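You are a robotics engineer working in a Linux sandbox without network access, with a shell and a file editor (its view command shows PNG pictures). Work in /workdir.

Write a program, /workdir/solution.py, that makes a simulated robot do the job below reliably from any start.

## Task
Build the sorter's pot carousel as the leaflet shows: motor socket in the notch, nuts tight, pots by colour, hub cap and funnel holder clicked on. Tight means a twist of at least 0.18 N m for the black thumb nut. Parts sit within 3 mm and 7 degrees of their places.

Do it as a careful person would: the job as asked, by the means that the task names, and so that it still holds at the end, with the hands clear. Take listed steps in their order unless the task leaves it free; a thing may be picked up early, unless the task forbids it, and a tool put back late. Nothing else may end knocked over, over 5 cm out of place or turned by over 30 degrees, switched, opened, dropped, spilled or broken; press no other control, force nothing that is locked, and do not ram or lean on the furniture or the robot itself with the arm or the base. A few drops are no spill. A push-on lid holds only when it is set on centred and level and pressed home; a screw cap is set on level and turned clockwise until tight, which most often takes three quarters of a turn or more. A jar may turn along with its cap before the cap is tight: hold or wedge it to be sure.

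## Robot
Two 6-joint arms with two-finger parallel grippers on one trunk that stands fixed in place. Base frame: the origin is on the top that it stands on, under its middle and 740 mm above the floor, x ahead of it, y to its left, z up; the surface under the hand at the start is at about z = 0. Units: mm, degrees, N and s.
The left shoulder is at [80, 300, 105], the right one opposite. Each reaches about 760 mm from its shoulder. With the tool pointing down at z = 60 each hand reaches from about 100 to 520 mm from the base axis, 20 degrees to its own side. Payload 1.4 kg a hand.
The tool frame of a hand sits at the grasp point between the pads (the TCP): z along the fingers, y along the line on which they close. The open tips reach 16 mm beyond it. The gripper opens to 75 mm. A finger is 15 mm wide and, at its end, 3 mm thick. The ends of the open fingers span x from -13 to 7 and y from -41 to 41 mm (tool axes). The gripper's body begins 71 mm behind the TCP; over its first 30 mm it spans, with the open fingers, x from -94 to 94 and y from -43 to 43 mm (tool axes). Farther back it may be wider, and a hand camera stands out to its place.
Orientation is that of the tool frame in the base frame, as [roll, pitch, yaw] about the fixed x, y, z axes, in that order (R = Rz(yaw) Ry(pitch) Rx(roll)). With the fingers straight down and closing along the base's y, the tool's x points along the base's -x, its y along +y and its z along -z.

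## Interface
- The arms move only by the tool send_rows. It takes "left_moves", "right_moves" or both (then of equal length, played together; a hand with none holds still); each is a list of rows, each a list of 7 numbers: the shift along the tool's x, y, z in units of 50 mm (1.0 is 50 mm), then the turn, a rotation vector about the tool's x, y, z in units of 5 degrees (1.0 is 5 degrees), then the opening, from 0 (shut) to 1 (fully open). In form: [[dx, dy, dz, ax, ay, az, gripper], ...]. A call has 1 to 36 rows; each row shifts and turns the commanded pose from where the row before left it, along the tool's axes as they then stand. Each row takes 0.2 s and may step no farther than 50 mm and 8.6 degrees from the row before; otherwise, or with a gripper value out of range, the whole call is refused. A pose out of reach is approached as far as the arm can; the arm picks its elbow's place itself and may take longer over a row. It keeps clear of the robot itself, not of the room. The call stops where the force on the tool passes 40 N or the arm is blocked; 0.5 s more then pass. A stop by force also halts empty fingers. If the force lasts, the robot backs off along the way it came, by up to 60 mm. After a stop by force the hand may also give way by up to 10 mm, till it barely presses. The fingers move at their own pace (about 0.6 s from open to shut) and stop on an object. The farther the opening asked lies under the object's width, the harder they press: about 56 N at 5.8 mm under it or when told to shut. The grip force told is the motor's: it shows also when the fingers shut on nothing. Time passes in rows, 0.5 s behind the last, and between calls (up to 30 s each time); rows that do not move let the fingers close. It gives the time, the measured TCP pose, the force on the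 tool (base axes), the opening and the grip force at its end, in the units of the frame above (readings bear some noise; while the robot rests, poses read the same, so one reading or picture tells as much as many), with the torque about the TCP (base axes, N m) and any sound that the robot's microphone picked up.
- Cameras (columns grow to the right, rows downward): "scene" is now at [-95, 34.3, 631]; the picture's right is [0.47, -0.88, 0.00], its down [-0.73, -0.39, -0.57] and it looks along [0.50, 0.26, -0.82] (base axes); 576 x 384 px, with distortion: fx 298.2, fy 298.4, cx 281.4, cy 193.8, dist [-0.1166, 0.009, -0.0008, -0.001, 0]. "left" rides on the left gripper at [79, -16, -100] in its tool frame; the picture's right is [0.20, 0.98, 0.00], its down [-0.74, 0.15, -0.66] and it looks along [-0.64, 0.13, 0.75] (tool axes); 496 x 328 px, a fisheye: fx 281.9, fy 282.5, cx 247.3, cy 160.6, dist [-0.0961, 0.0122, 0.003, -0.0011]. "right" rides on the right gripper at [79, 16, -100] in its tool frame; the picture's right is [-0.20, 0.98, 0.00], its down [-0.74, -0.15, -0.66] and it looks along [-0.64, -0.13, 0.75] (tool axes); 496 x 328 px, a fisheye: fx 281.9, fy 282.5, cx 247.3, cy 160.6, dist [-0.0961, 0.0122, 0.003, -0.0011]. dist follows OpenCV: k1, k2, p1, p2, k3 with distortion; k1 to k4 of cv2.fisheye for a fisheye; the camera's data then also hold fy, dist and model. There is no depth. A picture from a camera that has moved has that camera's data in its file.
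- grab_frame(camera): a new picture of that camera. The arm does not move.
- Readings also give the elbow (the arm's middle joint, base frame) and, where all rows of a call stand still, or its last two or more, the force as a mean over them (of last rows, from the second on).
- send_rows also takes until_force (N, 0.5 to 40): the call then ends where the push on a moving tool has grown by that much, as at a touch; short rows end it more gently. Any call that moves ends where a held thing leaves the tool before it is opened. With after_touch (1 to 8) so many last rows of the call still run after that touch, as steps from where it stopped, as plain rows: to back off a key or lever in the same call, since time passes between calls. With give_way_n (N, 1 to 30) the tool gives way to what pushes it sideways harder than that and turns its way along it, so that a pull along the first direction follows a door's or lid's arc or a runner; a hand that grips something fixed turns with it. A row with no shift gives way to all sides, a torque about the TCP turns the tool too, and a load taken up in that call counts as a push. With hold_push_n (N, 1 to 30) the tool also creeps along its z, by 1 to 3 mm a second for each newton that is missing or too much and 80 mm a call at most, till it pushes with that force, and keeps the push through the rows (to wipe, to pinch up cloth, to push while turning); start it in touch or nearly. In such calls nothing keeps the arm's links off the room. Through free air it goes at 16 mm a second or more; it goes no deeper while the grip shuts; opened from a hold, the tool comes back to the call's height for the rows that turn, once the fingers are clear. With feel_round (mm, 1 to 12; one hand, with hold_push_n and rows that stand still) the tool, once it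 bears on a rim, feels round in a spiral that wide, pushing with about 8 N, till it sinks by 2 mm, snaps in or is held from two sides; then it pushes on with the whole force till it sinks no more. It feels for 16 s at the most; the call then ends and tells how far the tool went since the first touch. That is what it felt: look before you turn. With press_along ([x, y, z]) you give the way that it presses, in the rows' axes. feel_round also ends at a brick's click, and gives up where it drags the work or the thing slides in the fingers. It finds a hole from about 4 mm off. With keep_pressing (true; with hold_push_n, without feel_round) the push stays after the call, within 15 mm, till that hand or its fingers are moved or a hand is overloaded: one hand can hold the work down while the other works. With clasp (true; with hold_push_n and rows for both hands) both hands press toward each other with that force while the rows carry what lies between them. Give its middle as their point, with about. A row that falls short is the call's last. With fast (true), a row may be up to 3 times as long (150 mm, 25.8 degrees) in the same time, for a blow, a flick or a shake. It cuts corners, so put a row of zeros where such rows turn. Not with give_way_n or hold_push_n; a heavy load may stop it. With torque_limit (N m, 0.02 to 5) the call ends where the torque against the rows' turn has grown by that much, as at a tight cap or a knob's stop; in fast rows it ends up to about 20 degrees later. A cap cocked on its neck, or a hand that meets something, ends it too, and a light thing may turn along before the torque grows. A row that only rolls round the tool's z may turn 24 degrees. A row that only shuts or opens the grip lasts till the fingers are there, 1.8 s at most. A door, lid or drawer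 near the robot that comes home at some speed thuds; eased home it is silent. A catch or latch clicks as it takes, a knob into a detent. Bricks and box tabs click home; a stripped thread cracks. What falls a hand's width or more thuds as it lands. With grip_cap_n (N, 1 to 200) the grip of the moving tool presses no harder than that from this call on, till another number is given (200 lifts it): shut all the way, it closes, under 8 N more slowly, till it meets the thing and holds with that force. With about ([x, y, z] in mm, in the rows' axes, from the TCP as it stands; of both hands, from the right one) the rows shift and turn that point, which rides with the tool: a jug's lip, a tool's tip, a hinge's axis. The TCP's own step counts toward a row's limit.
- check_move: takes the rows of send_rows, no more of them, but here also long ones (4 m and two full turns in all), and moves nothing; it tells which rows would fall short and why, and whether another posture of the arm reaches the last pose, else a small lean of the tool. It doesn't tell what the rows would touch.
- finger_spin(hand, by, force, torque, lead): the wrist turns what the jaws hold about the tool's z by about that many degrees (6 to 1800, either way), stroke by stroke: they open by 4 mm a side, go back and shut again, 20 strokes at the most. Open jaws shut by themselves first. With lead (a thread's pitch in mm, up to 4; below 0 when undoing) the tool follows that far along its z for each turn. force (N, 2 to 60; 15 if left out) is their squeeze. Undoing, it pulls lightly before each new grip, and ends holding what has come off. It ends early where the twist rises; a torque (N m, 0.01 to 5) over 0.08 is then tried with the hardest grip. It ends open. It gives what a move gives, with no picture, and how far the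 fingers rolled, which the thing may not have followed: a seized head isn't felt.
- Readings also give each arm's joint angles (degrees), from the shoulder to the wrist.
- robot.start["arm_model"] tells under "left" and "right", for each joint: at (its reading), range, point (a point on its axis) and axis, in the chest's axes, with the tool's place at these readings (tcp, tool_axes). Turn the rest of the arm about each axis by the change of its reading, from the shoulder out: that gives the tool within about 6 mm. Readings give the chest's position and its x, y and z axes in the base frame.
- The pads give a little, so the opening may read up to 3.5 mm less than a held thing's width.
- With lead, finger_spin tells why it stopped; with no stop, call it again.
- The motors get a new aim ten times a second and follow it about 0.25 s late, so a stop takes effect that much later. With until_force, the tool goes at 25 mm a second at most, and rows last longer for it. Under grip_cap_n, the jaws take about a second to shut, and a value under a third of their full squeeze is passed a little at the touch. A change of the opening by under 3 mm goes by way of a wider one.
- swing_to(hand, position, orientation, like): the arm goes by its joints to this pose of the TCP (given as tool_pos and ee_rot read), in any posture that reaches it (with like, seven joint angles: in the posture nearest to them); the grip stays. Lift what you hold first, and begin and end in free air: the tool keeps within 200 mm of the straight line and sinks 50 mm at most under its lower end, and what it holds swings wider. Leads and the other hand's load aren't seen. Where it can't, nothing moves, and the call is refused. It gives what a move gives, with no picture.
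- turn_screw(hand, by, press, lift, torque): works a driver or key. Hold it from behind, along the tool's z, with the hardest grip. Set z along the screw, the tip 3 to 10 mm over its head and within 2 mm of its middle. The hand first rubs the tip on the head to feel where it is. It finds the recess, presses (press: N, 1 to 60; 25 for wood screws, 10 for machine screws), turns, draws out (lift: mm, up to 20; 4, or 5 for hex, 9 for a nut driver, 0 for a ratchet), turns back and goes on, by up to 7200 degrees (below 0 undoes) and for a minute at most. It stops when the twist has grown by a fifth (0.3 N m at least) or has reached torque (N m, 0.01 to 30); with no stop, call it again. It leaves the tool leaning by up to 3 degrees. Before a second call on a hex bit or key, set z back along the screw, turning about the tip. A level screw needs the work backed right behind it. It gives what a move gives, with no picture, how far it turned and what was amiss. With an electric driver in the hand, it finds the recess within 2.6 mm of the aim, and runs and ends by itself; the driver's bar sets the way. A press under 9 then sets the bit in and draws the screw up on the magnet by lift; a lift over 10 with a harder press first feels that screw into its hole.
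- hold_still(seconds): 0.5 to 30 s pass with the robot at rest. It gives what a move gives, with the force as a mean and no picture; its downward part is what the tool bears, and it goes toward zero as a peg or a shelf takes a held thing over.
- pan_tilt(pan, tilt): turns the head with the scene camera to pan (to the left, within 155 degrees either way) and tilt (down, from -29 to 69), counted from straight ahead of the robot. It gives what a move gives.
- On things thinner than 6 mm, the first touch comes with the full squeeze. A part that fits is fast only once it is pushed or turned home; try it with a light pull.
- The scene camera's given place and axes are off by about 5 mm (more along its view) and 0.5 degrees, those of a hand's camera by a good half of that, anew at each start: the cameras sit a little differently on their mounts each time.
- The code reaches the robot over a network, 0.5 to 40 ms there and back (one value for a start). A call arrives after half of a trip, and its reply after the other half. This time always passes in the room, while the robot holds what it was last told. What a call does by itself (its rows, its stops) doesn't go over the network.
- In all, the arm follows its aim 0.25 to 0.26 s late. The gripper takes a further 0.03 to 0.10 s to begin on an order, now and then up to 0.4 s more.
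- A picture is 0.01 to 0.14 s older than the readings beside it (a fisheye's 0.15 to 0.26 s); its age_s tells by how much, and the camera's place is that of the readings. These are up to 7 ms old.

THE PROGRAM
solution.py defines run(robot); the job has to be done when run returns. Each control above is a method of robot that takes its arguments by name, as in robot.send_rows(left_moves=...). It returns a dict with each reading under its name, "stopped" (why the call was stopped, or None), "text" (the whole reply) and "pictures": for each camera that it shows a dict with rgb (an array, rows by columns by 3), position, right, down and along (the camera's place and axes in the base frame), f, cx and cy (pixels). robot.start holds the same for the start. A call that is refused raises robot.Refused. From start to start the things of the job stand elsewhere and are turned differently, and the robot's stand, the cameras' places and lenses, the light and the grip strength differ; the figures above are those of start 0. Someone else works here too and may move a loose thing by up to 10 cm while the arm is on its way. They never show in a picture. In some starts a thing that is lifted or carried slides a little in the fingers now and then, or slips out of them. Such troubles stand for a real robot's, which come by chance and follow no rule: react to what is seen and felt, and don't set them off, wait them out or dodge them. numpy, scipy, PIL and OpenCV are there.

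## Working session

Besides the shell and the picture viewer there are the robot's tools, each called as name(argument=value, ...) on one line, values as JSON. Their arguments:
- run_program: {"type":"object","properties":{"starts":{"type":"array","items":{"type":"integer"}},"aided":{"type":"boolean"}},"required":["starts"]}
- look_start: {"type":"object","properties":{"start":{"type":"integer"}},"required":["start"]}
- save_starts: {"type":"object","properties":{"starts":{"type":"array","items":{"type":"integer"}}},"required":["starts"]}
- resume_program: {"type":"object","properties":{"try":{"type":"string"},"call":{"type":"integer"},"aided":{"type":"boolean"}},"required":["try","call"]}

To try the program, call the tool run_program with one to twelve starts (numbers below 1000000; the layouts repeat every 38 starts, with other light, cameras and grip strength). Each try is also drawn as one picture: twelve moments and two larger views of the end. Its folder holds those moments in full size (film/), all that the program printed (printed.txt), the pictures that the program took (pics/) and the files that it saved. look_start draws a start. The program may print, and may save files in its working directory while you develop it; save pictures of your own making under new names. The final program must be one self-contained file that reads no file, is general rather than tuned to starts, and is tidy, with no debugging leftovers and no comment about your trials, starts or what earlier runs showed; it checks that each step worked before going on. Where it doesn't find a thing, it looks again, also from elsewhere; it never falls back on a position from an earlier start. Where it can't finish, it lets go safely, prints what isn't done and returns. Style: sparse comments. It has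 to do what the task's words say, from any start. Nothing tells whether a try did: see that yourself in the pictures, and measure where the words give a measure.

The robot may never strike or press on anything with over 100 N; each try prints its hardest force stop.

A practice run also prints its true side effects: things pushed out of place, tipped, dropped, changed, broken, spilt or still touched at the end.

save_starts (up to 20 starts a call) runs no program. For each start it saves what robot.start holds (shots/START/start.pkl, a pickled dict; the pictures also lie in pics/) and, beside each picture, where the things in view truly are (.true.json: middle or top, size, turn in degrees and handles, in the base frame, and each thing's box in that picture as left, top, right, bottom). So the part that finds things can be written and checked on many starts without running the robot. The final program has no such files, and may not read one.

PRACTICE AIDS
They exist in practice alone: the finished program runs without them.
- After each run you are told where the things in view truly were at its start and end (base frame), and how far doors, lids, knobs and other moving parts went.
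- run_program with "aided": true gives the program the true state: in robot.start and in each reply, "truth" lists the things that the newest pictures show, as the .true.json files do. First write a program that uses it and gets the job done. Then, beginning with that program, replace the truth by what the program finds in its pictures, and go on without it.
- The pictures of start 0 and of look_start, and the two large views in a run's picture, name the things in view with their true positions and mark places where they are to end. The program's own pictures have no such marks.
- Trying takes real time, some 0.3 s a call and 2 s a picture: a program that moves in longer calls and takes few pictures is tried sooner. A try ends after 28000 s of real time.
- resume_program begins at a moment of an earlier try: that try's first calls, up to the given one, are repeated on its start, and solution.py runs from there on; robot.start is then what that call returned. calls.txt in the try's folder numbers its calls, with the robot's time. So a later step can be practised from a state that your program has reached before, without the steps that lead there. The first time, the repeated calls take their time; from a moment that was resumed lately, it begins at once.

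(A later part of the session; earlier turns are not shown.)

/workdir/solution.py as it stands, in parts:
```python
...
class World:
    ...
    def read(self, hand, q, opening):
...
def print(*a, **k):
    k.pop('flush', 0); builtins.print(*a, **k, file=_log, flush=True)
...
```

```bash
cd /workdir && cat prog/80_job.py
```

```text
# ---------------------------------------------------------------- picking, placing and the whole job

UP = np.array([0, 0, 1.0])
SEARCH = [(0, 0)] * 2 + [(r * np.cos(a), r * np.sin(a)) for r, n in ((0.8, 4), (1.6, 6)) for a in np.arange(n) * 2 * np.pi / n + r]
PUSHES = {'cap': Grip((0, 0, 16), 0, -2), 'holder': Grip((0, 0, 20), 13, -2, range(0, 360, 90))}
STEP = 7.5


class Job(Body):
    def __init__(self, robot):
        super().__init__(robot)
        self.done, self.barred = [], []

    def approach(self, part, hand, grasp, opening):
        """Brings the open fingers round a part, with a look at each stage. Tells whether it stayed in its place."""
        world = self.world
        self.park(OTHER[hand])
        self.arms[hand].opening = opening
        for back, rise in ((0, 75), (22, 0)):
            self.travel(hand, self.over(hand, world.pose(part) @ grasp @ shift(0, 0, -back), rise), settle=not rise)
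            if part.parent is not None:
                self.see_assembly(hand, part)
            elif not self.sight(hand, part):
                return False
        self.reach(hand, world.pose(part) @ grasp)
        self.look(hand, part)
        if norm(untwist(world.between(part, hand)[0] @ inv(grasp))[:3]) > 1.5:
            self.reach(hand, world.pose(part) @ grasp)
        return True

    def see_assembly(self, hand, *wanted):
        """Looks at some parts and at the base, which must be in its place if it is in sight."""
        world, base = self.world, self.world.parts['base']
        scores = self.look(hand, base, *wanted)
        built = [part for part in world.family(base) if part in scores]
        if max(scores[part] for part in built) < 0.6 and any(world.in_sight(self.view, part) for part in built):
            raise Lost(base)
        return scores

    def pick(self, part, hand, grip, grasp):
        world, arm = self.world, self.arms[hand]
        if not self.approach(part, hand, grasp, min(grip.width + SPREAD, 75)):
            return False
        arm.grip(0)
        self.trace('gripped', world.opening[hand], grip.width)
        if abs(world.opening[hand] + 1 - grip.width) > 3.5:
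            arm.grip(min(grip.width + SPREAD, 75))
            raise Trouble(f'the fingers missed the {part.name}')
        world.attach(part, hand)
        world.loosen(part, (0.7, 1.5, 0.5, 1.5, 1, 1.5))
        world.centre(part, hand, grip.point)
        self.lift(hand, LIFT)
        self.see_held(hand)
        return True

    def lift(self, hand, rise):
        arm, room, tool = self.arms[hand], Room(self.world, hand), self.world.pose(hand)
        way = room.joints(shift(0, 0, np.linspace(0, rise, 2 + int(rise / 15))) @ tool)
        way = np.clip(arm.q + way[1:] - way[0], LOW + 2, HIGH - 2)
        if not arm.send(arm.glide(way[np.isfinite(way).all(1)], 0.5), rest=2):
            raise Trouble(f'the {hand} arm was stopped')

    def see_held(self, hand, scores=None):
        """Makes sure of how the held part sits, looking wider if it has slid."""
        part = self.world.held(hand)
        if not (scores or self.look(hand, part))[part]:
            self.trace('slid?')
            self.world.see(self.view, part, 2.5 * SLID)

    def seat(self, part):
        """The part that carries this one, and the place on it."""
        parts, name = self.world.parts, sort_of(part)
        host = parts[{'turntable': 'motor', 'cap': 'turntable', 'pot': 'turntable', 'funnel': 'holder'}.get(name, 'base')]
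        seat = inv(SEATS.get(host.name, np.eye(4))) @ SEATS[part.name]
        if name == 'pot':
            seat = rz(-90 * np.round(heading(self.world.between(parts['base'], host)[0]) / 90)) @ seat
        return host, seat

    def ease(self, hand, goals, rise):
        """The cost of setting the held part down at each of these poses."""
        room, part = Room(self.world, hand), self.world.held(hand)
        tool = goals @ inv(self.world.between(hand, part)[0])
        q = [room.joints(T) for T in (tool, shift(0, 0, rise) @ tool, tool @ shift(0, 0, -22))]
        cost = strain(q[0]) + 0.3 * strain(q[1]) + 0.1 * strain(q[2])
        for k in range(3):
            ok = np.isfinite(cost)
            if ok.any():
                tips, rest = room.clearance(q[k][ok], min(self.world.opening[hand] + SPREAD, 75))
                cost[ok] += squeeze(np.maximum(tips, 0.3 + np.minimum(tips + 2.5, 0)), rest) * (0.3 if k else 1)
        return cost

    def best_turn(self, part, hand, goal, rise):
        """Of the yaws that look alike, the one that suits the arm best."""
        turns = np.arange(0, 360, 360 // (part.kind.turns or 72))
        cost = self.ease(hand, goal @ rz(turns), rise)
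        if not np.isfinite(cost.min()):
            raise Trouble(f'the {part.name} cannot be set down as it is held')
        if sort_of(part) == 'nut':
            cost = cost + 0.2 * sum(np.minimum(np.roll(cost, k), 4) for k in range(1, 13))
        return rz(turns[np.argmin(cost)])

    def set_down(self, part, hand, goal=None):
        """Puts the held part on the table: at the goal, or else wherever that is easiest."""
        world, arm = self.world, self.arms[hand]
        if goal is None:
            poses, _, extra = staging(world, Room(world, hand), part)
            cost = extra + self.ease(hand, poses, LIFT) + norm(poses[:, :3, 3] - world.pose(part)[:3, 3], axis=1) / 300
            goal = poses[np.argmin(cost)]
        goal = goal @ self.best_turn(part, hand, goal, LIFT)

        def tool(height):
            return shift(0, 0, height) @ goal @ inv(world.between(hand, part)[0])

        self.travel(hand, self.over(hand, tool(10), 30))
        self.see_held(hand)
        self.reach(hand, tool(6), 2.5)
        arm.send(arm.glide([world.joints(hand, tool(-3))], 0.15), rest=2)
        world.attach(part, None)
        world.loosen(part, (1, 1, 1.5, 3, 3, 2))
        self.back_off(hand)
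        part.sure &= part.name != 'funnel'
        self.sight(hand, part)

    def back_off(self, hand):
        world, arm = self.world, self.arms[hand]
        arm.opening = min(world.opening[hand] + SPREAD, 75) if arm.opening == 0 else arm.opening
        arm.send([arm.q + arm.sag(arm.q)], rest=4)
        arm.send(arm.glide([self.over(hand, world.pose(hand) @ shift(0, 0, -22), 0)], 0.4), rest=2)

    def insert(self, part, hand, host, seat):
        """Lowers the held part through each place where it may catch, looking and trying aside until it passes."""
        world, arm, gates = self.world, self.arms[hand], GATES[sort_of(part)]

        def tool(height, aside=(0, 0)):
            return world.pose(host) @ seat @ shift(*aside, height) @ inv(world.between(hand, part)[0])

        def look():
            self.see_held(hand, self.see_assembly(hand, part, host))
            return untwist(inv(seat) @ world.between(host, part)[0])

        self.travel(hand, self.over(hand, tool(gates[0]), 45))
        look()
        self.travel(hand, self.over(hand, tool(gates[0] + 14), 0), settle=True)
        look()
        for gate in gates:
            depth = 4 if sort_of(part) == 'nut' else min(gate - 1, 8)
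            for aside in SEARCH:
                q = world.joints(hand, tool(gate, aside))
                nod = np.eye(6)[1] / jacobian(hand, q, fk(hand, q)[:3, 3])[2, 1]
                if not arm.settle([q + 5 * nod], 0.4, 0.5):
                    raise Trouble(f'the {hand} arm was stopped')
                arm.send([arm.aim - k * nod + np.eye(6)[1] * FRICTION for k in np.linspace(3, 5 + depth, 4)], rest=2)
                error = look()
                self.trace('gate', gate, aside, error)
                if error[2] < gate - depth / 2 or sort_of(part) == 'nut' and norm(error[:2]) < 1.1 and error[2] < gate:
                    break
            else:
                raise Trouble(f'the {part.name} does not go in')
        if sort_of(part) != 'nut':
            arm.send(arm.glide([world.joints(hand, tool(0))], 0.2), rest=1)
            self.press(hand, tool(0), world.pose(host) @ seat, 28 if part.name in PUSHES else 5)

    def press(self, hand, tool, T, most):
        """Bears down at the origin of T, ever harder up to a force or until something clicks."""
        arm, q = self.arms[hand], self.world.joints(hand, tool)
        point = (fk(hand, q) @ inv(tool) @ T)[:3, 3]
        for force in np.linspace(0, most, 1 + int(np.ceil(most / 6)))[1:]:
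            if arm.clicked and most > 6 or not arm.send(np.linspace(arm.aim, arm.pushing(q, point, -force * UP), 4)[1:], rest=2):
                break
            self.trace('press', force, arm.miss(q), arm.clicked)
        arm.send(np.linspace(arm.aim, arm.pushing(q, point, -UP), 4)[1:], rest=1)

    def push_home(self, part):
        """Clicks a part on that sits in its place, with the finger tips."""
        world, push = self.world, PUSHES[part.name]
        grasps = Grasps(part, [push])
        cost = np.array([grasps.costs(Room(world, hand, [part], parked=True), world.pose(part), 5) for hand in world.hands])
        if not np.isfinite(cost.min()):
            raise Trouble(f'no hand can press the {part.name} home')
        h, k = np.unravel_index(np.argmin(cost), cost.shape)
        hand, arm, pose = world.hands[h], self.arms[world.hands[h]], grasps.pose[k]
        tool = shift(0, 0, 6 * abs(np.sin(np.radians(grasps.lean[k])))) @ pose
        self.approach(part, hand, tool, push.width + 3.0)
        arm.clicked = False
        self.press(hand, world.pose(part) @ shift(0, 0, -4) @ tool, world.pose(part) @ shift(*push.point), 28)
        self.back_off(hand)
        if not arm.clicked:
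            raise Trouble(f'the {part.name} does not click')

    def release(self, part, hand, host, seat):
        """Lets go, and checks that the part sits in its place."""
        world = self.world
        world.attach(part, host)
        world.loosen(part, (1, 1, 1.5, 1.5, 1.5, 1.5))
        world.tie(host, part, seat, (2, 2, 2, 3, 3, 3))
        self.back_off(hand)
        seen = self.see_assembly(hand, part)[part]
        error = untwist(inv(seat) @ world.between(host, part)[0])
        self.trace('released', seen, error)
        turn = abs(error[5]) if part.kind.turns else 0
        if not seen or norm(error[:2]) > 3 or error[2] > 3 + 3 * (part.name in PUSHES) or max(norm(error[3:5]), turn) > 6.5:
            world.attach(part, None)
            world.loosen(part, (2, 2, 2, 4, 4, 4))
            raise Trouble(f'the {part.name} does not sit in its place')
        world.tie(host, part, seat, (0.4, 0.4, 0.2, 0.2, 0.2, 1.0))

    def free_turns(self, nut, hand, tool):
        """Which of these tool poses round a nut, given from its seat, are clear at both ends of its thread."""
        room, free = Room(self.world, hand, [nut], parked=True), np.ones(len(tool), bool)
        for height in (0, 6):
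            q = room.joints(self.world.pose(self.world.parts['base']) @ SEATS[nut.name] @ shift(0, 0, height) @ tool)
            free &= np.isfinite(strain(q)) & (slack(q) > 5) & (np.abs(q[:, 4] - 90) < 55)
            for opening in (25, 37):
                if free.any():
                    tips, rest = room.clearance(q[free], opening)
                    free[free] = (tips > 1.5) & (rest > 5)
        return free

    def stroke(self, nut, hand):
        """The worth of the best clockwise stroke that a hand can make round a nut, and its tool poses from the seat."""
        best = (0.0, None)
        for lean in (0, 6, -6, 12, -12, 18, 24, 30, 36):
            tool = nut.kind.grips[0].pose(np.arange(360, 0, -STEP), lean)
            free = np.tile(self.free_turns(nut, hand, tool), 2)
            runs = [np.argmin(np.r_[free[k:k + 19], False]) for k in range(len(tool))]
            k = int(np.argmax(runs))
            worth = runs[k] * STEP / (1 + abs(lean) / 25)
            if runs[k] > 3 and worth > best[0]:
                best = worth, np.roll(tool, -k, 0)[:runs[k]]
        return best

    def sweep(self, hand, opening, poses, **options):
        """Sets the fingers, then goes through tool poses that lie a step apart."""
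        arm, way = self.arms[hand], np.array([self.world.joints(hand, T) for T in poses])
        lead = 0.8 * FRICTION * np.clip(np.diff([arm.q, *way], axis=0) / 0.2, -1, 1)
        first, arm.opening = [arm.aim] * (opening != arm.opening), opening
        return arm.send(first + [q + arm.sag(q) + d for q, d in zip(way, lead)], rest=1, **options)

    def start_nut(self, nut, hand):
        """Gives a nut that is held on its stud the first turn."""
        world, base = self.world, self.world.parts['base']
        now = inv(SEATS[nut.name]) @ world.between(base, nut)[0]
        tool = rz(heading(now) - STEP * np.arange(1, 13)) @ inv(world.between(hand, nut)[0])
        count = np.argmin(np.r_[self.free_turns(nut, hand, tool), False])
        if count:
            self.sweep(hand, 0, world.pose(base) @ SEATS[nut.name] @ shift(0, 0, now[2, 3] - 2) @ tool[:count])
        self.trace('started', count)

    def tighten(self, nut):
        """Turns a nut down in strokes until the twist stops the hand twice in a row."""
        world, base, seat = self.world, self.world.parts['base'], SEATS[nut.name]
        plans = {hand: self.stroke(nut, hand) for hand in world.hands}
        hand = max(plans, key=lambda h: plans[h][0] * (1.4 if h == self.view.camera else 1))
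        tool = plans[hand][1]
        if tool is None:
            raise Trouble(f'no hand can turn the {nut.name}')
        self.trace('stroke', hand, len(tool) * STEP, plans[hand][0])
        self.approach(nut, hand, tool[0], 37)
        turned = looked = stops = 0
        while stops < 2:
            height = max((inv(seat) @ world.between(base, nut)[0])[2, 3], 0)
            poses = world.pose(base) @ seat @ shift(0, 0, height) @ tool
            through = self.sweep(hand, 0, shift(0, 0, -0.5) @ poses[1:], torque_limit=0.25)
            if abs(world.opening[hand] - 24.5) > 3.5:
                self.arms[hand].grip(37)
                raise Trouble(f'the fingers missed the {nut.name}')
            at = int(np.argmin(norm(poses[:, :3, :3] - world.pose(hand)[:3, :3], axis=(1, 2))))
            turned += max(at, 1) * STEP
            stops = stops + 1 if not through and height < 2 and 'torque' in str(self.arms[hand].reply['stopped']) else 0
            self.trace('turn', at, turned, height, world.opening[hand], self.arms[hand].reply[hand + '_ft_torque'])
            if turned > 3300 or not through and not stops and at < 2:
                raise Trouble(f'the {nut.name} does not get tight')
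            world.put(nut, seat @ shift(0, 0, max(height - at * STEP / 360, 0)), (0.1, 0.1, 0.3, 0.1, 0.1, 0.1), base)
            world.loosen(base, (0.7, 0.7, 0.02, 0.02, 0.02, 0.7))
            if stops < 2:
                self.sweep(hand, 37, poses[:at + 1][::-1])
                if turned - looked > 140 or not through:
                    looked = turned
                    self.see_assembly(hand, nut)
                    self.sweep(hand, 37, [world.pose(base) @ seat @ shift(0, 0, height) @ tool[0]])
        self.back_off(hand)
        self.see_assembly(hand, nut)
        self.trace('tight', untwist(inv(seat) @ world.between(base, nut)[0]))

    def advance(self, part):
        """Takes the next step toward having a part mounted. Tells whether it is done."""
        world, base = self.world, self.world.parts['base']
        for thing in (base, part):
            if thing.T is None:
                self.locate(thing)
        host, seat = self.seat(part)
        if part.parent is host:
            (self.tighten if sort_of(part) == 'nut' else self.push_home)(part)
            return True
        if part.parent not in SIDE:
            if not part.sure and part.name in ('motor', 'funnel'):
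                self.inspect(part)
            hand, grip, grasp, stop = next_leg(world, part, world.pose(host) @ seat, self.barred)
            self.trace('leg', part.name, hand, stop is not None)
            self.barred.append((hand, world.pose(part) @ grasp))
            if not self.pick(part, hand, grip, grasp):
                self.barred.pop()
                return False
            if stop is not None:
                self.set_down(part, hand, stop)
                self.barred.clear()
                return False
        hand, arm = part.parent, self.arms[part.parent]
        seat = seat @ self.best_turn(part, hand, world.pose(host) @ seat, GATES[sort_of(part)][0] + 6)
        arm.clicked = False
        self.insert(part, hand, host, seat)
        if sort_of(part) == 'nut':
            self.start_nut(part, hand)
            seat = seat @ shift(0, 0, 5.5)
        self.release(part, hand, host, seat)
        return sort_of(part) != 'nut' and (arm.clicked or part.name not in PUSHES)

    def recover(self, trouble):
        """Frees the hands after some trouble, and finds again what is lost."""
        world = self.world
        for hand in world.hands:
            part = world.held(hand)
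            if part:
                self.lift(hand, 30)
                if not isinstance(trouble, Lost):
                    self.set_down(part, hand)
            elif np.abs(self.arms[hand].q - PARKED).max() > 5:
                self.back_off(hand)
        if isinstance(trouble, Lost):
            hand = self.view.camera
            self.lift(hand, 50)
            self.look(hand)
            trouble.part.sure = False
            if not find(world, [self.view], trouble.part, self.middle(trouble.part)):
                self.locate(trouble.part)

    def mount(self, part):
        """Works on a part until it is mounted. Gives the last trouble if that fails."""
        trouble, last = None, 'it takes too many steps'
        self.barred.clear()
        for _ in range(14):
            try:
                if trouble:
                    self.recover(trouble)
                    trouble = None
                if self.advance(part):
                    return None
            except (Trouble, self.robot.Refused) as error:
                self.trace('TROUBLE', error)
                trouble = last = error
        return last

    def build(self):
        for arm in self.arms.values():
            arm.swing(arm.q + (0, -6, -10, -3, 0, 0))
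        self.survey()
        for name in SEATS:
            self.mark(name)
            trouble = self.mount(self.world.parts[name])
            if trouble:
                print(f'Stopped at the {name}: {trouble}.')
                break
            self.done.append(name)
        self.mark('end')
        self.park(*SIDE)
```

```bash
cd /workdir && cat > tools/names.py <<'E'
import ast,builtins,sys,symtable
src=open('/workdir/solution.py').read()
top=symtable.symtable(src,'s','exec')
glob={s.get_name() for s in top.get_symbols() if s.is_assigned() or s.is_imported() or s.is_namespace()}
used=set()
def walk(t):
    for s in t.get_symbols():
        if s.is_referenced() and (s.is_global() or t is top):
            used.add(s.get_name())
            if s.get_name() not in glob and not hasattr(builtins,s.get_name()): print('undefined',s.get_name(),'in',t.get_name())
    for c in t.get_children(): walk(c)
walk(top)
print('unused globals:',sorted(glob-used))
tree=ast.parse(src)
defs={n.name for c in ast.walk(tree) if isinstance(c,ast.ClassDef) for n in c.body if isinstance(n,ast.FunctionDef)}
attrs={n.attr for n in ast.walk(tree) if isinstance(n,ast.Attribute) and isinstance(n.ctx,ast.Load)}
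print('unused methods:',sorted(defs-attrs-{'__init__','__getattr__'}))
stored={n.attr for n in ast.walk(tree) if isinstance(n,ast.Attribute) and isinstance(n.ctx,ast.Store)}
print('stored, never read:',sorted(stored-attrs))
selfs={n.attr for n in ast.walk(tree) if isinstance(n,ast.Attribute) and isinstance(n.value,ast.Name) and n.value.id in('self','world','arm','job')}
print('unknown attrs:',sorted(selfs-defs-stored))
E
./mk hooks full && python3 tools/names.py
```

```text
2166 solution.py
unused globals: ['all_truth', 'finger_shape', 'os', 'pot_kind', 'qfine', 'resume', 'run', 'rx', 'sheet', 'sys']
unused methods: []
stored, never read: ['last', 'truth']
unknown attrs: ['MORE', 'SIZE', 'min']
```

run_program(starts=[33,31,28,19])

```text
start 33: the program ran to its end; ended at 1476 s after 683 calls; force stops 0; side effects: none; picture: runs/025_start33/film.png
truly, at the start (base frame, mm): carousel base middle [371.0, 232.0, 94.0], turned 13.0 degrees; stepper motor middle [126.0, 34.0, 49.0], turned 85.0 degrees; motor plate middle [342.0, 2.0, 15.0], turned -90.0 degrees; turntable middle [388.0, 575.0, 15.0], turned -90.0 degrees; red sorting pot middle [248.0, 548.0, 22.0], turned -90.0 degrees; yellow sorting pot middle [324.0, 446.0, 22.0], turned -103.0 degrees; green sorting pot middle [62.0, 452.0, 18.0], turned 129.0 degrees; blue sorting pot middle [254.0, 463.0, 22.0], turned -90.0 degrees; feed funnel middle [438.0, -121.0, 31.0], turned -90.0 degrees; black thumb nut middle [243.0, 9.0, 11.0], turned -21.0 degrees; black thumb nut middle [195.0, -71.0, 7.0], turned -55.0 degrees; hub cap middle [419.0, 459.0, 12.0], turned -108.0 degrees; funnel holder middle [435.0, -3.0, 14.0], turned -90.0 degrees; teal club t-shirt middle [331.0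, -342.0, 39.0], its own corners (two of the hem, then the upper outer ends) [[412.0, -347.0, 6.0], [336.0, -365.0, 5.0], [315.0, -244.0, 5.0], [392.0, -415.0, 7.0]], the middle of its top edge [239.0, -290.0, 6.0], 17% lying open; shirt basket middle [340.0, -332.0, 40.0], turned 180.0 degrees; grey pot tray middle [350.0, 533.0, 5.0], turned -90.0 degrees
truly, at the end (base frame, mm): carousel base middle [372.0, 234.0, 94.0], turned 12.0 degrees; turntable middle [347.0, 230.0, 98.0], turned -168.0 degrees; red sorting pot middle [405.0, 242.0, 109.0], turned -134.0 degrees; yellow sorting pot middle [335.0, 287.0, 109.0], turned -89.0 degrees; green sorting pot middle [290.0, 218.0, 109.0], turned 62.0 degrees; blue sorting pot middle [360.0, 172.0, 109.0], turned -90.0 degrees; feed funnel middle [405.0, 242.0, 168.0], turned -47.0 degrees; hub cap middle [347.0, 229.0, 117.0], turned -137.0 degrees; funnel holder middle [423.0, 245.0, 180.0], turned 11.0 degrees; teal club t-shirt middle [331.0, -342.0, 39.0], its own corners (two of the hem, then the upper outer ends) [[412.0, -347.0, 6.0], [336.0, -365.0, 5.0], [315.0, -244.0, 5.0], [392.0, -415.0, 7.0]], the middle of its top edge [239.0, -290.0, 6.0], 17% lying open; shirt basket middle [340.0, -332.0, 40.0], turned 180.0 degrees; grey pot tray middle [350.0, 533.0, 5.0], turned -90.0 degrees

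start 31: the program ran to its end; ended at 413 s after 189 calls; force stops 13, the hardest at 43 N; side effects: none; picture: runs/025_start31/film.png
truly, at the start (base frame, mm): carousel base middle [369.0, 239.0, 94.0], turned -160.0 degrees; stepper motor middle [245.0, 25.0, 53.0], turned 162.0 degrees; motor plate middle [342.0, 2.0, 15.0], turned -90.0 degrees; turntable middle [390.0, 560.0, 15.0], turned -90.0 degrees; red sorting pot middle [252.0, 463.0, 22.0], turned -69.0 degrees; yellow sorting pot middle [361.0, 418.0, 22.0], turned -90.0 degrees; green sorting pot middle [181.0, 565.0, 18.0], turned 102.0 degrees; feed funnel middle [384.0, -105.0, 27.0], turned 89.0 degrees; black thumb nut middle [258.0, -38.0, 11.0], turned -90.0 degrees; black thumb nut middle [197.0, -54.0, 7.0], turned -159.0 degrees; hub cap middle [416.0, 419.0, 12.0], turned 59.0 degrees; funnel holder middle [435.0, -4.0, 14.0], turned -90.0 degrees; teal club t-shirt middle [331.0, -342.0, 39.0], its own corners (two of the hem, then the upper outer ends) [[412.0, -347.0, 6.0], [336.0, -365.0, 5.0], [315.0, -244.0, 5.0], [392.0, -415.0, 7.0]], the middle of its top edge [239.0, -290.0, 6.0], 17% lying open; shirt basket middle [340.0, -332.0, 40.0], turned 180.0 degrees; carousel leaflet middle [610.0, 250.0, 133.0], turned -90.0 degrees; grey pot tray middle [352.0, 518.0, 5.0], turned -90.0 degrees
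truly, at the end (base frame, mm): carousel base middle [369.0, 239.0, 94.0], turned -160.0 degrees; stepper motor middle [391.0, 250.0, 70.0], turned -160.0 degrees; motor plate middle [393.0, 246.0, 64.0], turned 20.0 degrees; turntable middle [390.0, 560.0, 15.0], turned -90.0 degrees; red sorting pot middle [252.0, 463.0, 22.0], turned -69.0 degrees; yellow sorting pot middle [361.0, 418.0, 22.0], turned -90.0 degrees; green sorting pot middle [181.0, 565.0, 18.0], turned 102.0 degrees; blue sorting pot middle [147.0, 371.0, 18.0], turned -66.0 degrees; feed funnel middle [384.0, -105.0, 27.0], turned 89.0 degrees; black thumb nut middle [345.0, 230.0, 80.0], turned -5.0 degrees; black thumb nut middle [197.0, -54.0, 7.0], turned -159.0 degrees; hub cap middle [416.0, 419.0, 12.0], turned 59.0 degrees; funnel holder middle [435.0, -4.0, 14.0], turned -90.0 degrees; teal club t-shirt middle [331.0, -342.0, 39.0], its own corners (two of the hem, then the upper outer ends) [[412.0, -347.0, 6.0], [336.0, -365.0, 5.0], [315.0, -244.0, 5.0], [392.0, -415.0, 7.0]], the middle of its top edge [239.0, -290.0, 6.0], 17% lying open; grey pot tray middle [352.0, 518.0, 5.0], turned -90.0 degrees; shirt basket middle [340.0, -332.0, 40.0], turned 180.0 degrees

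start 28: the program ran to its end; ended at 433 s after 219 calls; force stops 13, the hardest at 42 N; side effects: none; picture: runs/025_start28/film.png
truly, at the start (base frame, mm): carousel base middle [315.0, 250.0, 94.0], turned -90.0 degrees; stepper motor middle [176.0, 60.0, 49.0], turned -76.0 degrees; motor plate middle [342.0, 2.0, 15.0], turned -90.0 degrees; turntable middle [388.0, 575.0, 15.0], turned -90.0 degrees; red sorting pot middle [240.0, 507.0, 22.0], turned -131.0 degrees; yellow sorting pot middle [330.0, 431.0, 22.0], turned 176.0 degrees; green sorting pot middle [105.0, 607.0, 18.0], turned 94.0 degrees; feed funnel middle [394.0, -151.0, 27.0], turned 174.0 degrees; black thumb nut middle [227.0, -14.0, 11.0], turned 82.0 degrees; black thumb nut middle [285.0, -85.0, 11.0], turned 32.0 degrees; hub cap middle [421.0, 344.0, 8.0], turned 127.0 degrees; funnel holder middle [435.0, -4.0, 14.0], turned -90.0 degrees; teal club t-shirt middle [331.0, -342.0, 39.0], its own corners (two of the hem, then the upper outer ends) [[412.0, -347.0, 6.0], [336.0, -365.0, 5.0], [315.0, -244.0, 5.0], [392.0, -415.0, 7.0]], the middle of its top edge [239.0, -290.0, 6.0], 17% lying open; shirt basket middle [340.0, -332.0, 40.0], turned 180.0 degrees; carousel leaflet middle [609.0, 276.0, 133.0], turned -89.0 degrees; grey pot tray middle [350.0, 533.0, 5.0], turned -90.0 degrees
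truly, at the end (base frame, mm): carousel base middle [315.0, 249.0, 94.0], turned -89.0 degrees; stepper motor middle [311.0, 274.0, 70.0], turned -89.0 degrees; motor plate middle [315.0, 275.0, 64.0], turned -90.0 degrees; turntable middle [388.0, 575.0, 15.0], turned -90.0 degrees; red sorting pot middle [240.0, 507.0, 22.0], turned -131.0 degrees; yellow sorting pot middle [330.0, 431.0, 22.0], turned 176.0 degrees; green sorting pot middle [105.0, 607.0, 18.0], turned 94.0 degrees; blue sorting pot middle [152.0, 390.0, 18.0], turned 17.0 degrees; feed funnel middle [394.0, -151.0, 27.0], turned 174.0 degrees; black thumb nut middle [227.0, -14.0, 11.0], turned 83.0 degrees; black thumb nut middle [315.0, 224.0, 80.0], turned 33.0 degrees; hub cap middle [421.0, 344.0, 8.0], turned 127.0 degrees; funnel holder middle [435.0, -4.0, 14.0], turned -90.0 degrees; teal club t-shirt middle [331.0, -342.0, 39.0], its own corners (two of the hem, then the upper outer ends) [[412.0, -347.0, 6.0], [336.0, -365.0, 5.0], [315.0, -244.0, 5.0], [392.0, -415.0, 7.0]], the middle of its top edge [239.0, -290.0, 6.0], 17% lying open; shirt basket middle [340.0, -332.0, 40.0], turned 180.0 degrees; grey pot tray middle [350.0, 533.0, 5.0], turned -90.0 degrees

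start 19: the program ran to its end; ended at 732 s after 345 calls; force stops 0; side effects: none; picture: runs/025_start19/film.png
truly, at the start (base frame, mm): carousel base middle [301.0, 220.0, 94.0], turned -10.0 degrees; stepper motor middle [247.0, 37.0, 53.0], turned 78.0 degrees; motor plate middle [344.0, 6.0, 15.0], turned -89.0 degrees; turntable middle [388.0, 575.0, 15.0], turned -90.0 degrees; red sorting pot middle [132.0, 484.0, 18.0], turned 102.0 degrees; yellow sorting pot middle [358.0, 433.0, 22.0], turned -90.0 degrees; green sorting pot middle [158.0, 598.0, 18.0], turned 111.0 degrees; blue sorting pot middle [269.0, 423.0, 22.0], turned -5.0 degrees; feed funnel middle [387.0, -129.0, 27.0], turned 58.0 degrees; black thumb nut middle [123.0, -65.0, 7.0], turned -28.0 degrees; black thumb nut middle [327.0, -142.0, 11.0], turned 81.0 degrees; hub cap middle [432.0, 406.0, 12.0], turned 143.0 degrees; funnel holder middle [437.0, 1.0, 14.0], turned -89.0 degrees; teal club t-shirt middle [331.0, -342.0, 39.0], its own corners (two of the hem, then the upper outer ends) [[412.0, -347.0, 6.0], [336.0, -365.0, 5.0], [315.0, -244.0, 5.0], [392.0, -415.0, 7.0]], the middle of its top edge [239.0, -290.0, 6.0], 17% lying open; shirt basket middle [340.0, -332.0, 40.0], turned 180.0 degrees; carousel leaflet middle [611.0, 236.0, 133.0], turned -91.0 degrees
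truly, at the end (base frame, mm): carousel base middle [299.0, 219.0, 94.0], turned -10.0 degrees; stepper motor middle [274.0, 220.0, 70.0], turned -10.0 degrees; motor plate middle [273.0, 224.0, 64.0], turned -11.0 degrees; turntable middle [388.0, 575.0, 15.0], turned -90.0 degrees; yellow sorting pot middle [358.0, 433.0, 22.0], turned -90.0 degrees; blue sorting pot middle [269.0, 423.0, 22.0], turned -5.0 degrees; feed funnel middle [387.0, -129.0, 27.0], turned 58.0 degrees; black thumb nut middle [323.0, 215.0, 74.0], turned -116.0 degrees; black thumb nut middle [327.0, -142.0, 11.0], turned 81.0 degrees; hub cap middle [432.0, 406.0, 12.0], turned 143.0 degrees; funnel holder middle [437.0, 1.0, 14.0], turned -89.0 degrees; teal club t-shirt middle [331.0, -342.0, 39.0], its own corners (two of the hem, then the upper outer ends) [[412.0, -347.0, 6.0], [336.0, -365.0, 5.0], [315.0, -244.0, 5.0], [392.0, -415.0, 7.0]], the middle of its top edge [239.0, -290.0, 6.0], 17% lying open; shirt basket middle [340.0, -332.0, 40.0], turned 180.0 degrees; grey pot tray middle [350.0, 533.0, 5.0], turned -90.0 degrees
```

```bash
cd /workdir; grep -E "CK|TROUBLE|Stopped|Trace|leg|released|tight|stroke|Error" runs/025_start33/log.txt | cut -c1-200; for s in 31 28 19; do echo == $s; grep -E "CK|TROUBLE|Stopped|Trace|leg|released|tight|stroke|Error" runs/025_start$s/log.txt | cut -c1-160; done
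```

```text
CK 20 motor  t=30 cpu=38 real=96
[26] leg motor left False
[53] released 0.71 [-0.01  0.5   0.94  0.05  0.15 -0.08]
CK 53 plate  t=137 cpu=46 real=197
[53] leg plate left False
[87] released 0.94 [ 0.57 -0.06  0.37  0.93 -0.35 -0.31]
CK 87 first nut  t=197 cpu=48 real=262
[87] leg first nut left False
[109] released 0.83 [  0.48  -0.83  -1.25  -0.57   0.   -18.51]
[109] stroke left 37.5 37.5
[299] tight [ 0.04 -0.03 -0.13  0.    0.   -0.  ]
CK 299 second nut  t=645 cpu=60 real=818
[299] leg second nut left False
[325] released 0.81 [ -0.35   0.68  -0.32   0.11  -0.07 -39.97]
[325] stroke left 90.0 90.0
[334] TROUBLE the second nut does not get tight
[336] stroke left 90.0 90.0
[424] tight [-0.03 -0.02  0.04  0.   -0.   -0.  ]
CK 424 turntable  t=946 cpu=69 real=1154
[424] leg turntable left False
[453] released 0.89 [ 0.34 -0.3   0.76 -0.    0.06  0.05]
CK 453 cap  t=1000 cpu=71 real=1212
[453] leg cap left False
[477] released 0.74 [ 0.07 -0.41 -1.68 -0.05 -0.55 -0.21]
CK 477 blue pot  t=1042 cpu=73 real=1267
[477] leg blue pot left False
[506] released 0.73 [-0.53  0.02  1.33  0.28 -0.59 -0.15]
CK 506 green pot  t=1099 cpu=77 real=1345
[506] leg green pot left False
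[530] released 0.71 [-0.53 -0.18  1.13  0.18 -0.11  0.04]
CK 530 yellow pot  t=1142 cpu=81 real=1394
[530] leg yellow pot left False
[531] TROUBLE the left arm was stopped
[537] leg yellow pot left False
[564] released 0.78 [-1.01  0.01  1.67  0.08 -0.48 -0.14]
CK 564 red pot  t=1234 cpu=84 real=1481
[564] leg red pot left False
[588] released 0.69 [ 0.1  -0.52  0.44  0.21 -0.76  0.07]
CK 588 holder  t=1277 cpu=86 real=1535
[588] leg holder left False
[649] released 0.92 [-0.31 -0.17  0.36  0.25 -0.   -0.25]
CK 649 funnel  t=1395 cpu=90 real=1740
[653] leg funnel left False
[682] released 0.56 [ 0.13 -1.49 -2.21 -0.84  0.45 -0.08]
CK 682 end  t=1472 cpu=94 real=1818
== 31
CK 20 motor  t=30 cpu=34 real=100
[23] leg motor left False
[47] released 0.7 [ 0.42 -0.14  1.43  0.16  0.2   0.23]
CK 47 plate  t=117 cpu=39 real=182
[47] leg plate left False
[79] released 0.95 [-0.24  0.39  0.69  0.76 -0.36 -0.07]
CK 79 first nut  t=175 cpu=41 real=247
[79] leg first nut left False
[104] released 0.97 [ 0.13 -0.24  0.51 -0.16  0.16 -9.57]
[104] stroke left 37.5 37.5
[108] TROUBLE the left arm was stopped
[110] stroke left 37.5 37.5
[121] TROUBLE the left arm was stopped
[123] stroke left 37.5 37.5
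[127] TROUBLE the left arm was stopped
[129] stroke left 37.5 37.5
[133] TROUBLE the left arm was stopped
[135] stroke left 37.5 37.5
[139] TROUBLE the left arm was stopped
[141] stroke left 37.5 37.5
[145] TROUBLE the left arm was stopped
[147] stroke left 37.5 37.5
[151] TROUBLE the left arm was stopped
[153] stroke left 37.5 37.5
[157] TROUBLE the left arm was stopped
[159] stroke left 37.5 37.5
[163] TROUBLE the left arm was stopped
[165] stroke left 37.5 37.5
[169] TROUBLE the left arm was stopped
[171] stroke left 37.5 37.5
[175] TROUBLE the left arm was stopped
[177] stroke left 37.5 37.5
[181] TROUBLE the left arm was stopped
[183] stroke left 37.5 37.5
[187] TROUBLE the left arm was stopped
Stopped at the first nut: the left arm was stopped.
CK 187 end  t=405 cpu=49 real=476
== 28
CK 20 motor  t=30 cpu=38 real=104
[22] leg motor left False
[48] released 0.72 [ 0.22 -0.26  0.79  0.15 -0.24  0.11]
CK 48 plate  t=124 cpu=43 real=195
[48] leg plate left False
[81] released 0.94 [ 0.33  0.17 -0.22  0.32 -0.15  0.13]
CK 81 first nut  t=187 cpu=45 real=266
[81] leg first nut left False
[81] TROUBLE the left arm has no clear way
[83] leg first nut left False
[110] released 0.94 [ -0.11  -0.37  -0.01  -0.02  -0.06 -20.51]
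[110] stroke left 37.5 37.5
[124] TROUBLE the fingers missed the first nut
[126] stroke left 37.5 37.5
[136] TROUBLE the left arm was stopped
[138] stroke left 37.5 37.5
[145] TROUBLE the left arm was stopped
[147] stroke left 37.5 37.5
[151] TROUBLE the left arm was stopped
[153] stroke left 37.5 37.5
[161] TROUBLE the left arm was stopped
[163] stroke left 37.5 37.5
[167] TROUBLE the left arm was stopped
[169] stroke left 37.5 37.5
[175] TROUBLE the left arm was stopped
[177] stroke left 37.5 37.5
[181] TROUBLE the left arm was stopped
[183] stroke left 37.5 37.5
[190] TROUBLE the left arm was stopped
[192] stroke left 37.5 37.5
[200] TROUBLE the left arm was stopped
[202] stroke left 37.5 37.5
[207] TROUBLE the left arm was stopped
[209] stroke left 37.5 37.5
[217] TROUBLE the left arm was stopped
Stopped at the first nut: the left arm was stopped.
CK 217 end  t=430 cpu=57 real=567
Traceback (most recent call last):
== 19
CK 20 motor  t=30 cpu=37 real=103
[25] leg motor left False
[51] released 0.74 [ 0.36  0.01  0.53 -0.26 -0.09  0.62]
CK 51 plate  t=133 cpu=43 real=199
[51] leg plate left False
[89] released 0.95 [ 0.25  0.33  0.49  0.4  -0.15  0.72]
CK 89 first nut  t=203 cpu=45 real=276
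[89] leg first nut left False
[111] released 0.91 [  0.13   0.13   0.7    0.25  -0.11 -15.49]
[111] stroke left 37.5 37.5
[308] tight [ 0.07 -0.01  0.21  0.    0.01  0.  ]
CK 308 second nut  t=665 cpu=56 real=858
[308] leg second nut left False
[313] TROUBLE the second nut is not where it was
[317] leg second nut left False
[321] TROUBLE the second nut is not where it was
[332] leg second nut left False
[334] TROUBLE the second nut is not where it was
[345] TROUBLE no grasp brings the second nut to its place
[345] TROUBLE no grasp brings the second nut to its place
[345] TROUBLE no grasp brings the second nut to its place
[345] TROUBLE no grasp brings the second nut to its place
[345] TROUBLE no grasp brings the second nut to its place
[345] TROUBLE no grasp brings the second nut to its place
[345] TROUBLE no grasp brings the second nut to its place
[345] TROUBLE no grasp brings the second nut to its place
[345] TROUBLE no grasp brings the second nut to its place
[345] TROUBLE no grasp brings the second nut to its place
[345] TROUBLE no grasp brings the second nut to its place
Stopped at the second nut: no grasp brings the second nut to its place.
CK 345 end  t=732 cpu=62 real=924
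```

View /workdir/runs/025_start33/film.png

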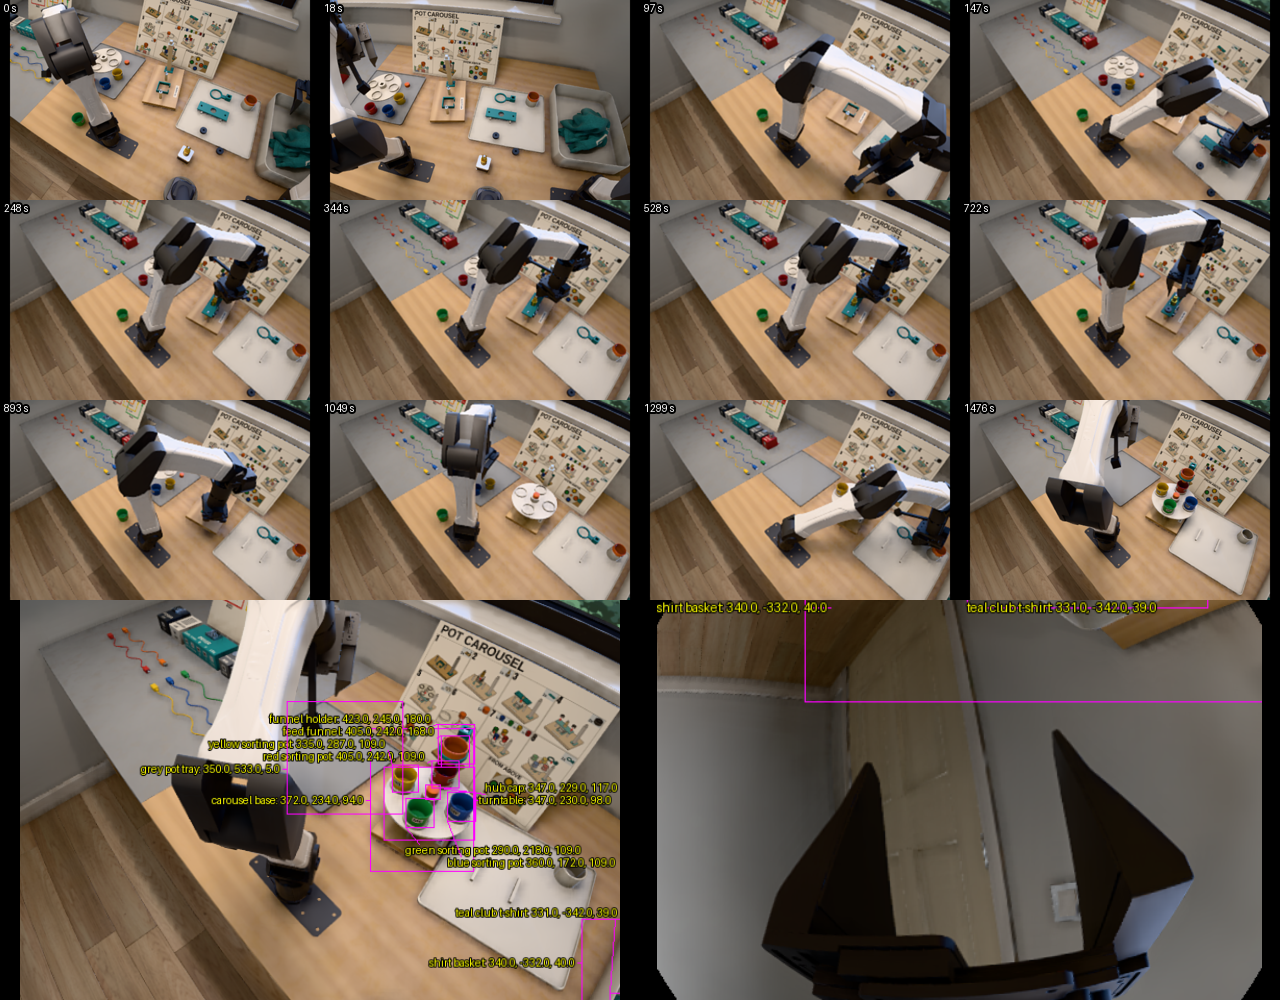

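```bash
cd /workdir && awk '/\[104\] released/,/\[123\] stroke/' runs/025_start31/log.txt | cut -c1-220; echo; awk '/\[110\] released/,/\[147\] stroke/' runs/025_start28/log.txt | cut -c1-200
```

```text
[104] released 0.97 [ 0.13 -0.24  0.51 -0.16  0.16 -9.57]
[104] stroke left 37.5 37.5
  look 107 l BASE 0.90, plate 0.88, motor 0.84, FIRSTN 0.95
   TEXT 108 send_rows stops so far: 1, the hardest at 40 N | stopped in row 4 (left hand): the force on the tool passed its limit at 40 N (the readings are from after the stop); the commanded pose is now the measured one
[108] TROUBLE the left arm was stopped
   TEXT 109 send_rows stops so far: 1, the hardest at 40 N
   TEXT 110 send_rows stops so far: 1, the hardest at 40 N
[110] stroke left 37.5 37.5
   TEXT 111 swing_to stops so far: 1, the hardest at 40 N
   TEXT 112 send_rows stops so far: 1, the hardest at 40 N
  look 113 l BASE 0.88, plate 0.93, motor 0.88, FIRSTN 0.93
   TEXT 114 send_rows stops so far: 1, the hardest at 40 N
  look 115 l BASE 0.85, plate 0.88, motor 0.76, FIRSTN 0.96
   TEXT 116 send_rows stops so far: 1, the hardest at 40 N
   TEXT 117 send_rows stops so far: 1, the hardest at 40 N
   TEXT 118 send_rows stops so far: 1, the hardest at 40 N
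  look 119 l FIRSTN 0.87
   TEXT 120 send_rows stops so far: 1, the hardest at 40 N
   TEXT 121 send_rows stops so far: 2, the hardest at 43 N | stopped in row 4 (left hand): the force on the tool passed its limit at 43 N (the readings are from after the stop); the commanded pose is now the measured one
[121] TROUBLE the left arm was stopped
   TEXT 122 send_rows stops so far: 2, the hardest at 43 N
   TEXT 123 send_rows stops so far: 2, the hardest at 43 N
[123] stroke left 37.5 37.5

[110] released 0.94 [ -0.11  -0.37  -0.01  -0.02  -0.06 -20.51]
[110] stroke left 37.5 37.5
  look 113 l BASE 0.85, plate 0.86, motor 0.64, FIRSTN 0.92
  look 115 l BASE 0.77, plate 0.94, motor 0.73, FIRSTN 0.83
  look 119 l base 0.77, plate 0.93, motor 0.75, FIRSTN 0.80
   TEXT 123 send_rows stopped in row 6 (left hand): the torque grew by the amount asked; the commanded pose is now the measured one
[124] TROUBLE the fingers missed the first nut
[126] stroke left 37.5 37.5
  look 129 l BASE 0.85, plate 0.90, motor 0.77, bluepo 0.71, FIRSTN 0.93
  look 131 l BASE 0.69, plate 0.85, motor 0.69, FIRSTN 0.86
  look 135 l plate 0.66, motor 0.65, FIRSTN 0.84
   TEXT 136 send_rows stops so far: 1, the hardest at 42 N | stopped in row 7 (left hand): the force on the tool passed its limit at 42 N (the readings are from after the stop); the commanded pose is 
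[136] TROUBLE the left arm was stopped
   TEXT 137 send_rows stops so far: 1, the hardest at 42 N
   TEXT 138 send_rows stops so far: 1, the hardest at 42 N
[138] stroke left 37.5 37.5
   TEXT 139 swing_to stops so far: 2, the hardest at 42 N | stopped (left hand): the force on the tool passed its limit at 40 N (the readings are from after the stop); the commanded pose is now the me
   TEXT 140 send_rows stops so far: 2, the hardest at 42 N
  look 141 l BASE 0.86, plate 0.88, motor 0.79, bluepo 0.66, FIRSTN 0.90
   TEXT 142 swing_to stops so far: 2, the hardest at 42 N
   TEXT 143 send_rows stops so far: 2, the hardest at 42 N
  look 144 l BASE 0.76, plate 0.95, motor 0.79, FIRSTN 0.85, bluepo 0.66
   TEXT 145 send_rows stops so far: 3, the hardest at 42 N | stopped in row 8 (left hand): the force on the tool passed its limit at 40 N (the readings are from after the stop); the commanded pose is 
[145] TROUBLE the left arm was stopped
   TEXT 146 send_rows stops so far: 3, the hardest at 42 N
   TEXT 147 send_rows stops so far: 3, the hardest at 42 N
[147] stroke left 37.5 37.5
```

```bash
cd /workdir && awk '/CK 308/,/\[345\] TROUBLE/' runs/025_start19/log.txt | cut -c1-200; echo; awk '/\[109\] stroke/,/\[140\]/' runs/025_start33/log.txt | cut -c1-160 | head -24; grep -E "turn " runs/025_start33/log.txt | sed -n '52,72p;88,100p' | cut -c1-120
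```

```text
CK 308 second nut  t=665 cpu=56 real=858
[308] leg second nut left False
  look 311 l SECOND 0.55
  find second nut left [ 329. -141.   11.] yaw 0 tilt 0
  look 313 l SECOND 0.00
  find second nut left False
[313] TROUBLE the second nut is not where it was
  look 317 l second 0.64
  find second nut left [ 330. -140.   11.] yaw 2 tilt 0
[317] leg second nut left False
  look 319 l holder 0.99, SECOND 0.74
  look 321 l holder 1.00, SECOND 0.00
  find second nut left False
[321] TROUBLE the second nut is not where it was
  look 325 l holder 0.97
  find second nut left False
  find second nut scene [ 328. -141.   11.] yaw 1 tilt 0
[332] leg second nut left False
  look 334 l holder 0.97, SECOND 0.00
  find second nut left False
[334] TROUBLE the second nut is not where it was
  look 338 l 
  find second nut left False
  find second nut scene False
  find second nut scene [  38. -381.    7.] yaw 0 tilt 0
[345] TROUBLE no grasp brings the second nut to its place

[109] stroke left 37.5 37.5
  look 111 l BASE 0.84, plate 0.92, motor 0.76, FIRSTN 0.80
  look 113 l BASE 0.81, plate 0.78, motor 0.76, FIRSTN 0.74
  look 117 l base 0.83, plate 0.81, motor 0.77, FIRSTN 0.81
[118] turn 4 30.0 5.36 24.6 [0.01, 0.07, 0.1]
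[120] turn 4 60.0 5.27 24.4 [-0.06, -0.09, 0.09]
[122] turn 4 90.0 5.19 24.4 [-0.05, 0.25, 0.08]
[124] turn 4 120.0 5.11 24.4 [0.11, 0.35, 0.07]
[126] turn 4 150.0 5.02 24.4 [-0.1, -0.1, 0.04]
  look 128 l BASE 0.79, plate 0.90, motor 0.66, FIRSTN 0.90
[130] turn 4 180.0 5.14 24.4 [0.0, -0.14, 0.02]
[132] turn 4 210.0 5.06 24.1 [0.0, -0.11, 0.05]
[134] turn 4 240.0 4.97 24.1 [0.18, 0.54, 0.08]
[136] turn 4 270.0 4.89 24.1 [0.03, 0.02, 0.05]
[138] turn 4 300.0 4.81 24.1 [-0.06, 0.11, 0.11]
  look 140 l BASE 0.80, plate 0.90, motor 0.65, FIRSTN 0.90
[142] turn 4 330.0 4.85 24.1 [0.15, 0.2, 0.1]
[144] turn 4 360.0 4.77 24.1 [0.02, 0.44, 0.07]
[146] turn 4 390.0 4.68 24.1 [-0.1, 0.01, 0.06]
[148] turn 4 420.0 4.6 24.1 [-0.12, 0.02, 0.07]
[150] turn 4 450.0 4.52 24.1 [-0.02, 0.09, 0.06]
  look 152 l BASE 0.81, plate 0.89, motor 0.66, FIRSTN 0.90
[154] turn 4 480.0 4.47 24.1 [0.03, 0.25, 0.08]
[156] turn 4 510.0 4.39 24.1 [-0.03, 0.17, 0.06]
[240] turn 4 1560.0 1.44 24.1 [0.05, -0.04, 0.08]
[242] turn 4 1590.0 1.35 24.1 [-0.01, 0.58, 0.1]
[244] turn 4 1620.0 1.27 24.1 [-0.04, -0.16, 0.05]
[246] turn 4 1650.0 1.19 24.4 [-0.07, -0.08, 0.08]
[250] turn 4 1680.0 1.12 24.1 [0.13, 0.18, 0.1]
[252] turn 4 1710.0 1.03 24.1 [0.05, -0.08, 0.05]
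[254] turn 4 1740.0 0.95 24.1 [-0.03, 0.08, 0.05]
[256] turn 4 1770.0 0.87 24.1 [-0.03, 0.22, 0.09]
[258] turn 4 1800.0 0.78 24.1 [-0.08, 0.2, 0.09]
[262] turn 4 1830.0 0.67 24.1 [-0.03, -0.05, 0.07]
[264] turn 4 1860.0 0.58 24.1 [-0.17, -0.4, 0.05]
[266] turn 4 1890.0 0.5 24.1 [0.1, 0.39, 0.06]
[268] turn 4 1920.0 0.42 24.1 [-0.04, 0.43, 0.07]
[270] turn 4 1950.0 0.33 24.1 [-0.22, -0.33, -0.01]
[274] turn 4 1980.0 0.28 24.1 [0.04, 0.32, 0.11]
[276] turn 4 2010.0 0.2 24.4 [-0.23, -0.49, 0.03]
[278] turn 4 2040.0 0.11 24.4 [-0.04, -0.06, 0.04]
[280] turn 4 2070.0 0.03 24.1 [0.03, 0.24, 0.06]
[282] turn 4 2100.0 0.0 24.4 [-0.06, -0.22, 0.03]
[286] turn 4 2130.0 0 24.4 [0.21, 0.42, 0.13]
[288] turn 4 2160.0 0.0 24.1 [0.0, 0.14, 0.12]
[377] turn 11 990.0 2.87 24.9 [-0.12, -0.07, 0.1]
[381] turn 11 1072.5 2.64 24.6 [0.06, 0.1, 0.07]
[383] turn 11 1155.0 2.41 24.4 [0.11, 0.28, 0.09]
[387] turn 11 1237.5 2.18 24.6 [0.09, -0.05, 0.04]
[389] turn 11 1320.0 1.95 24.9 [-0.01, 0.18, 0.08]
[393] turn 11 1402.5 1.72 24.6 [-0.11, -0.28, 0.03]
[395] turn 11 1485.0 1.49 24.4 [-0.06, -0.09, 0.07]
[399] turn 11 1567.5 1.3 24.6 [0.07, 0.22, 0.12]
[401] turn 11 1650.0 1.07 24.9 [-0.1, -0.13, 0.05]
[405] turn 11 1732.5 0.86 24.4 [0.0, 0.05, 0.05]
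[407] turn 11 1815.0 0.63 24.4 [0.09, 0.2, 0.09]
[411] turn 11 1897.5 0.5 24.4 [-0.04, -0.17, 0.08]
[413] turn 11 1980.0 0.27 24.9 [0.17, 0.21, 0.08]
```

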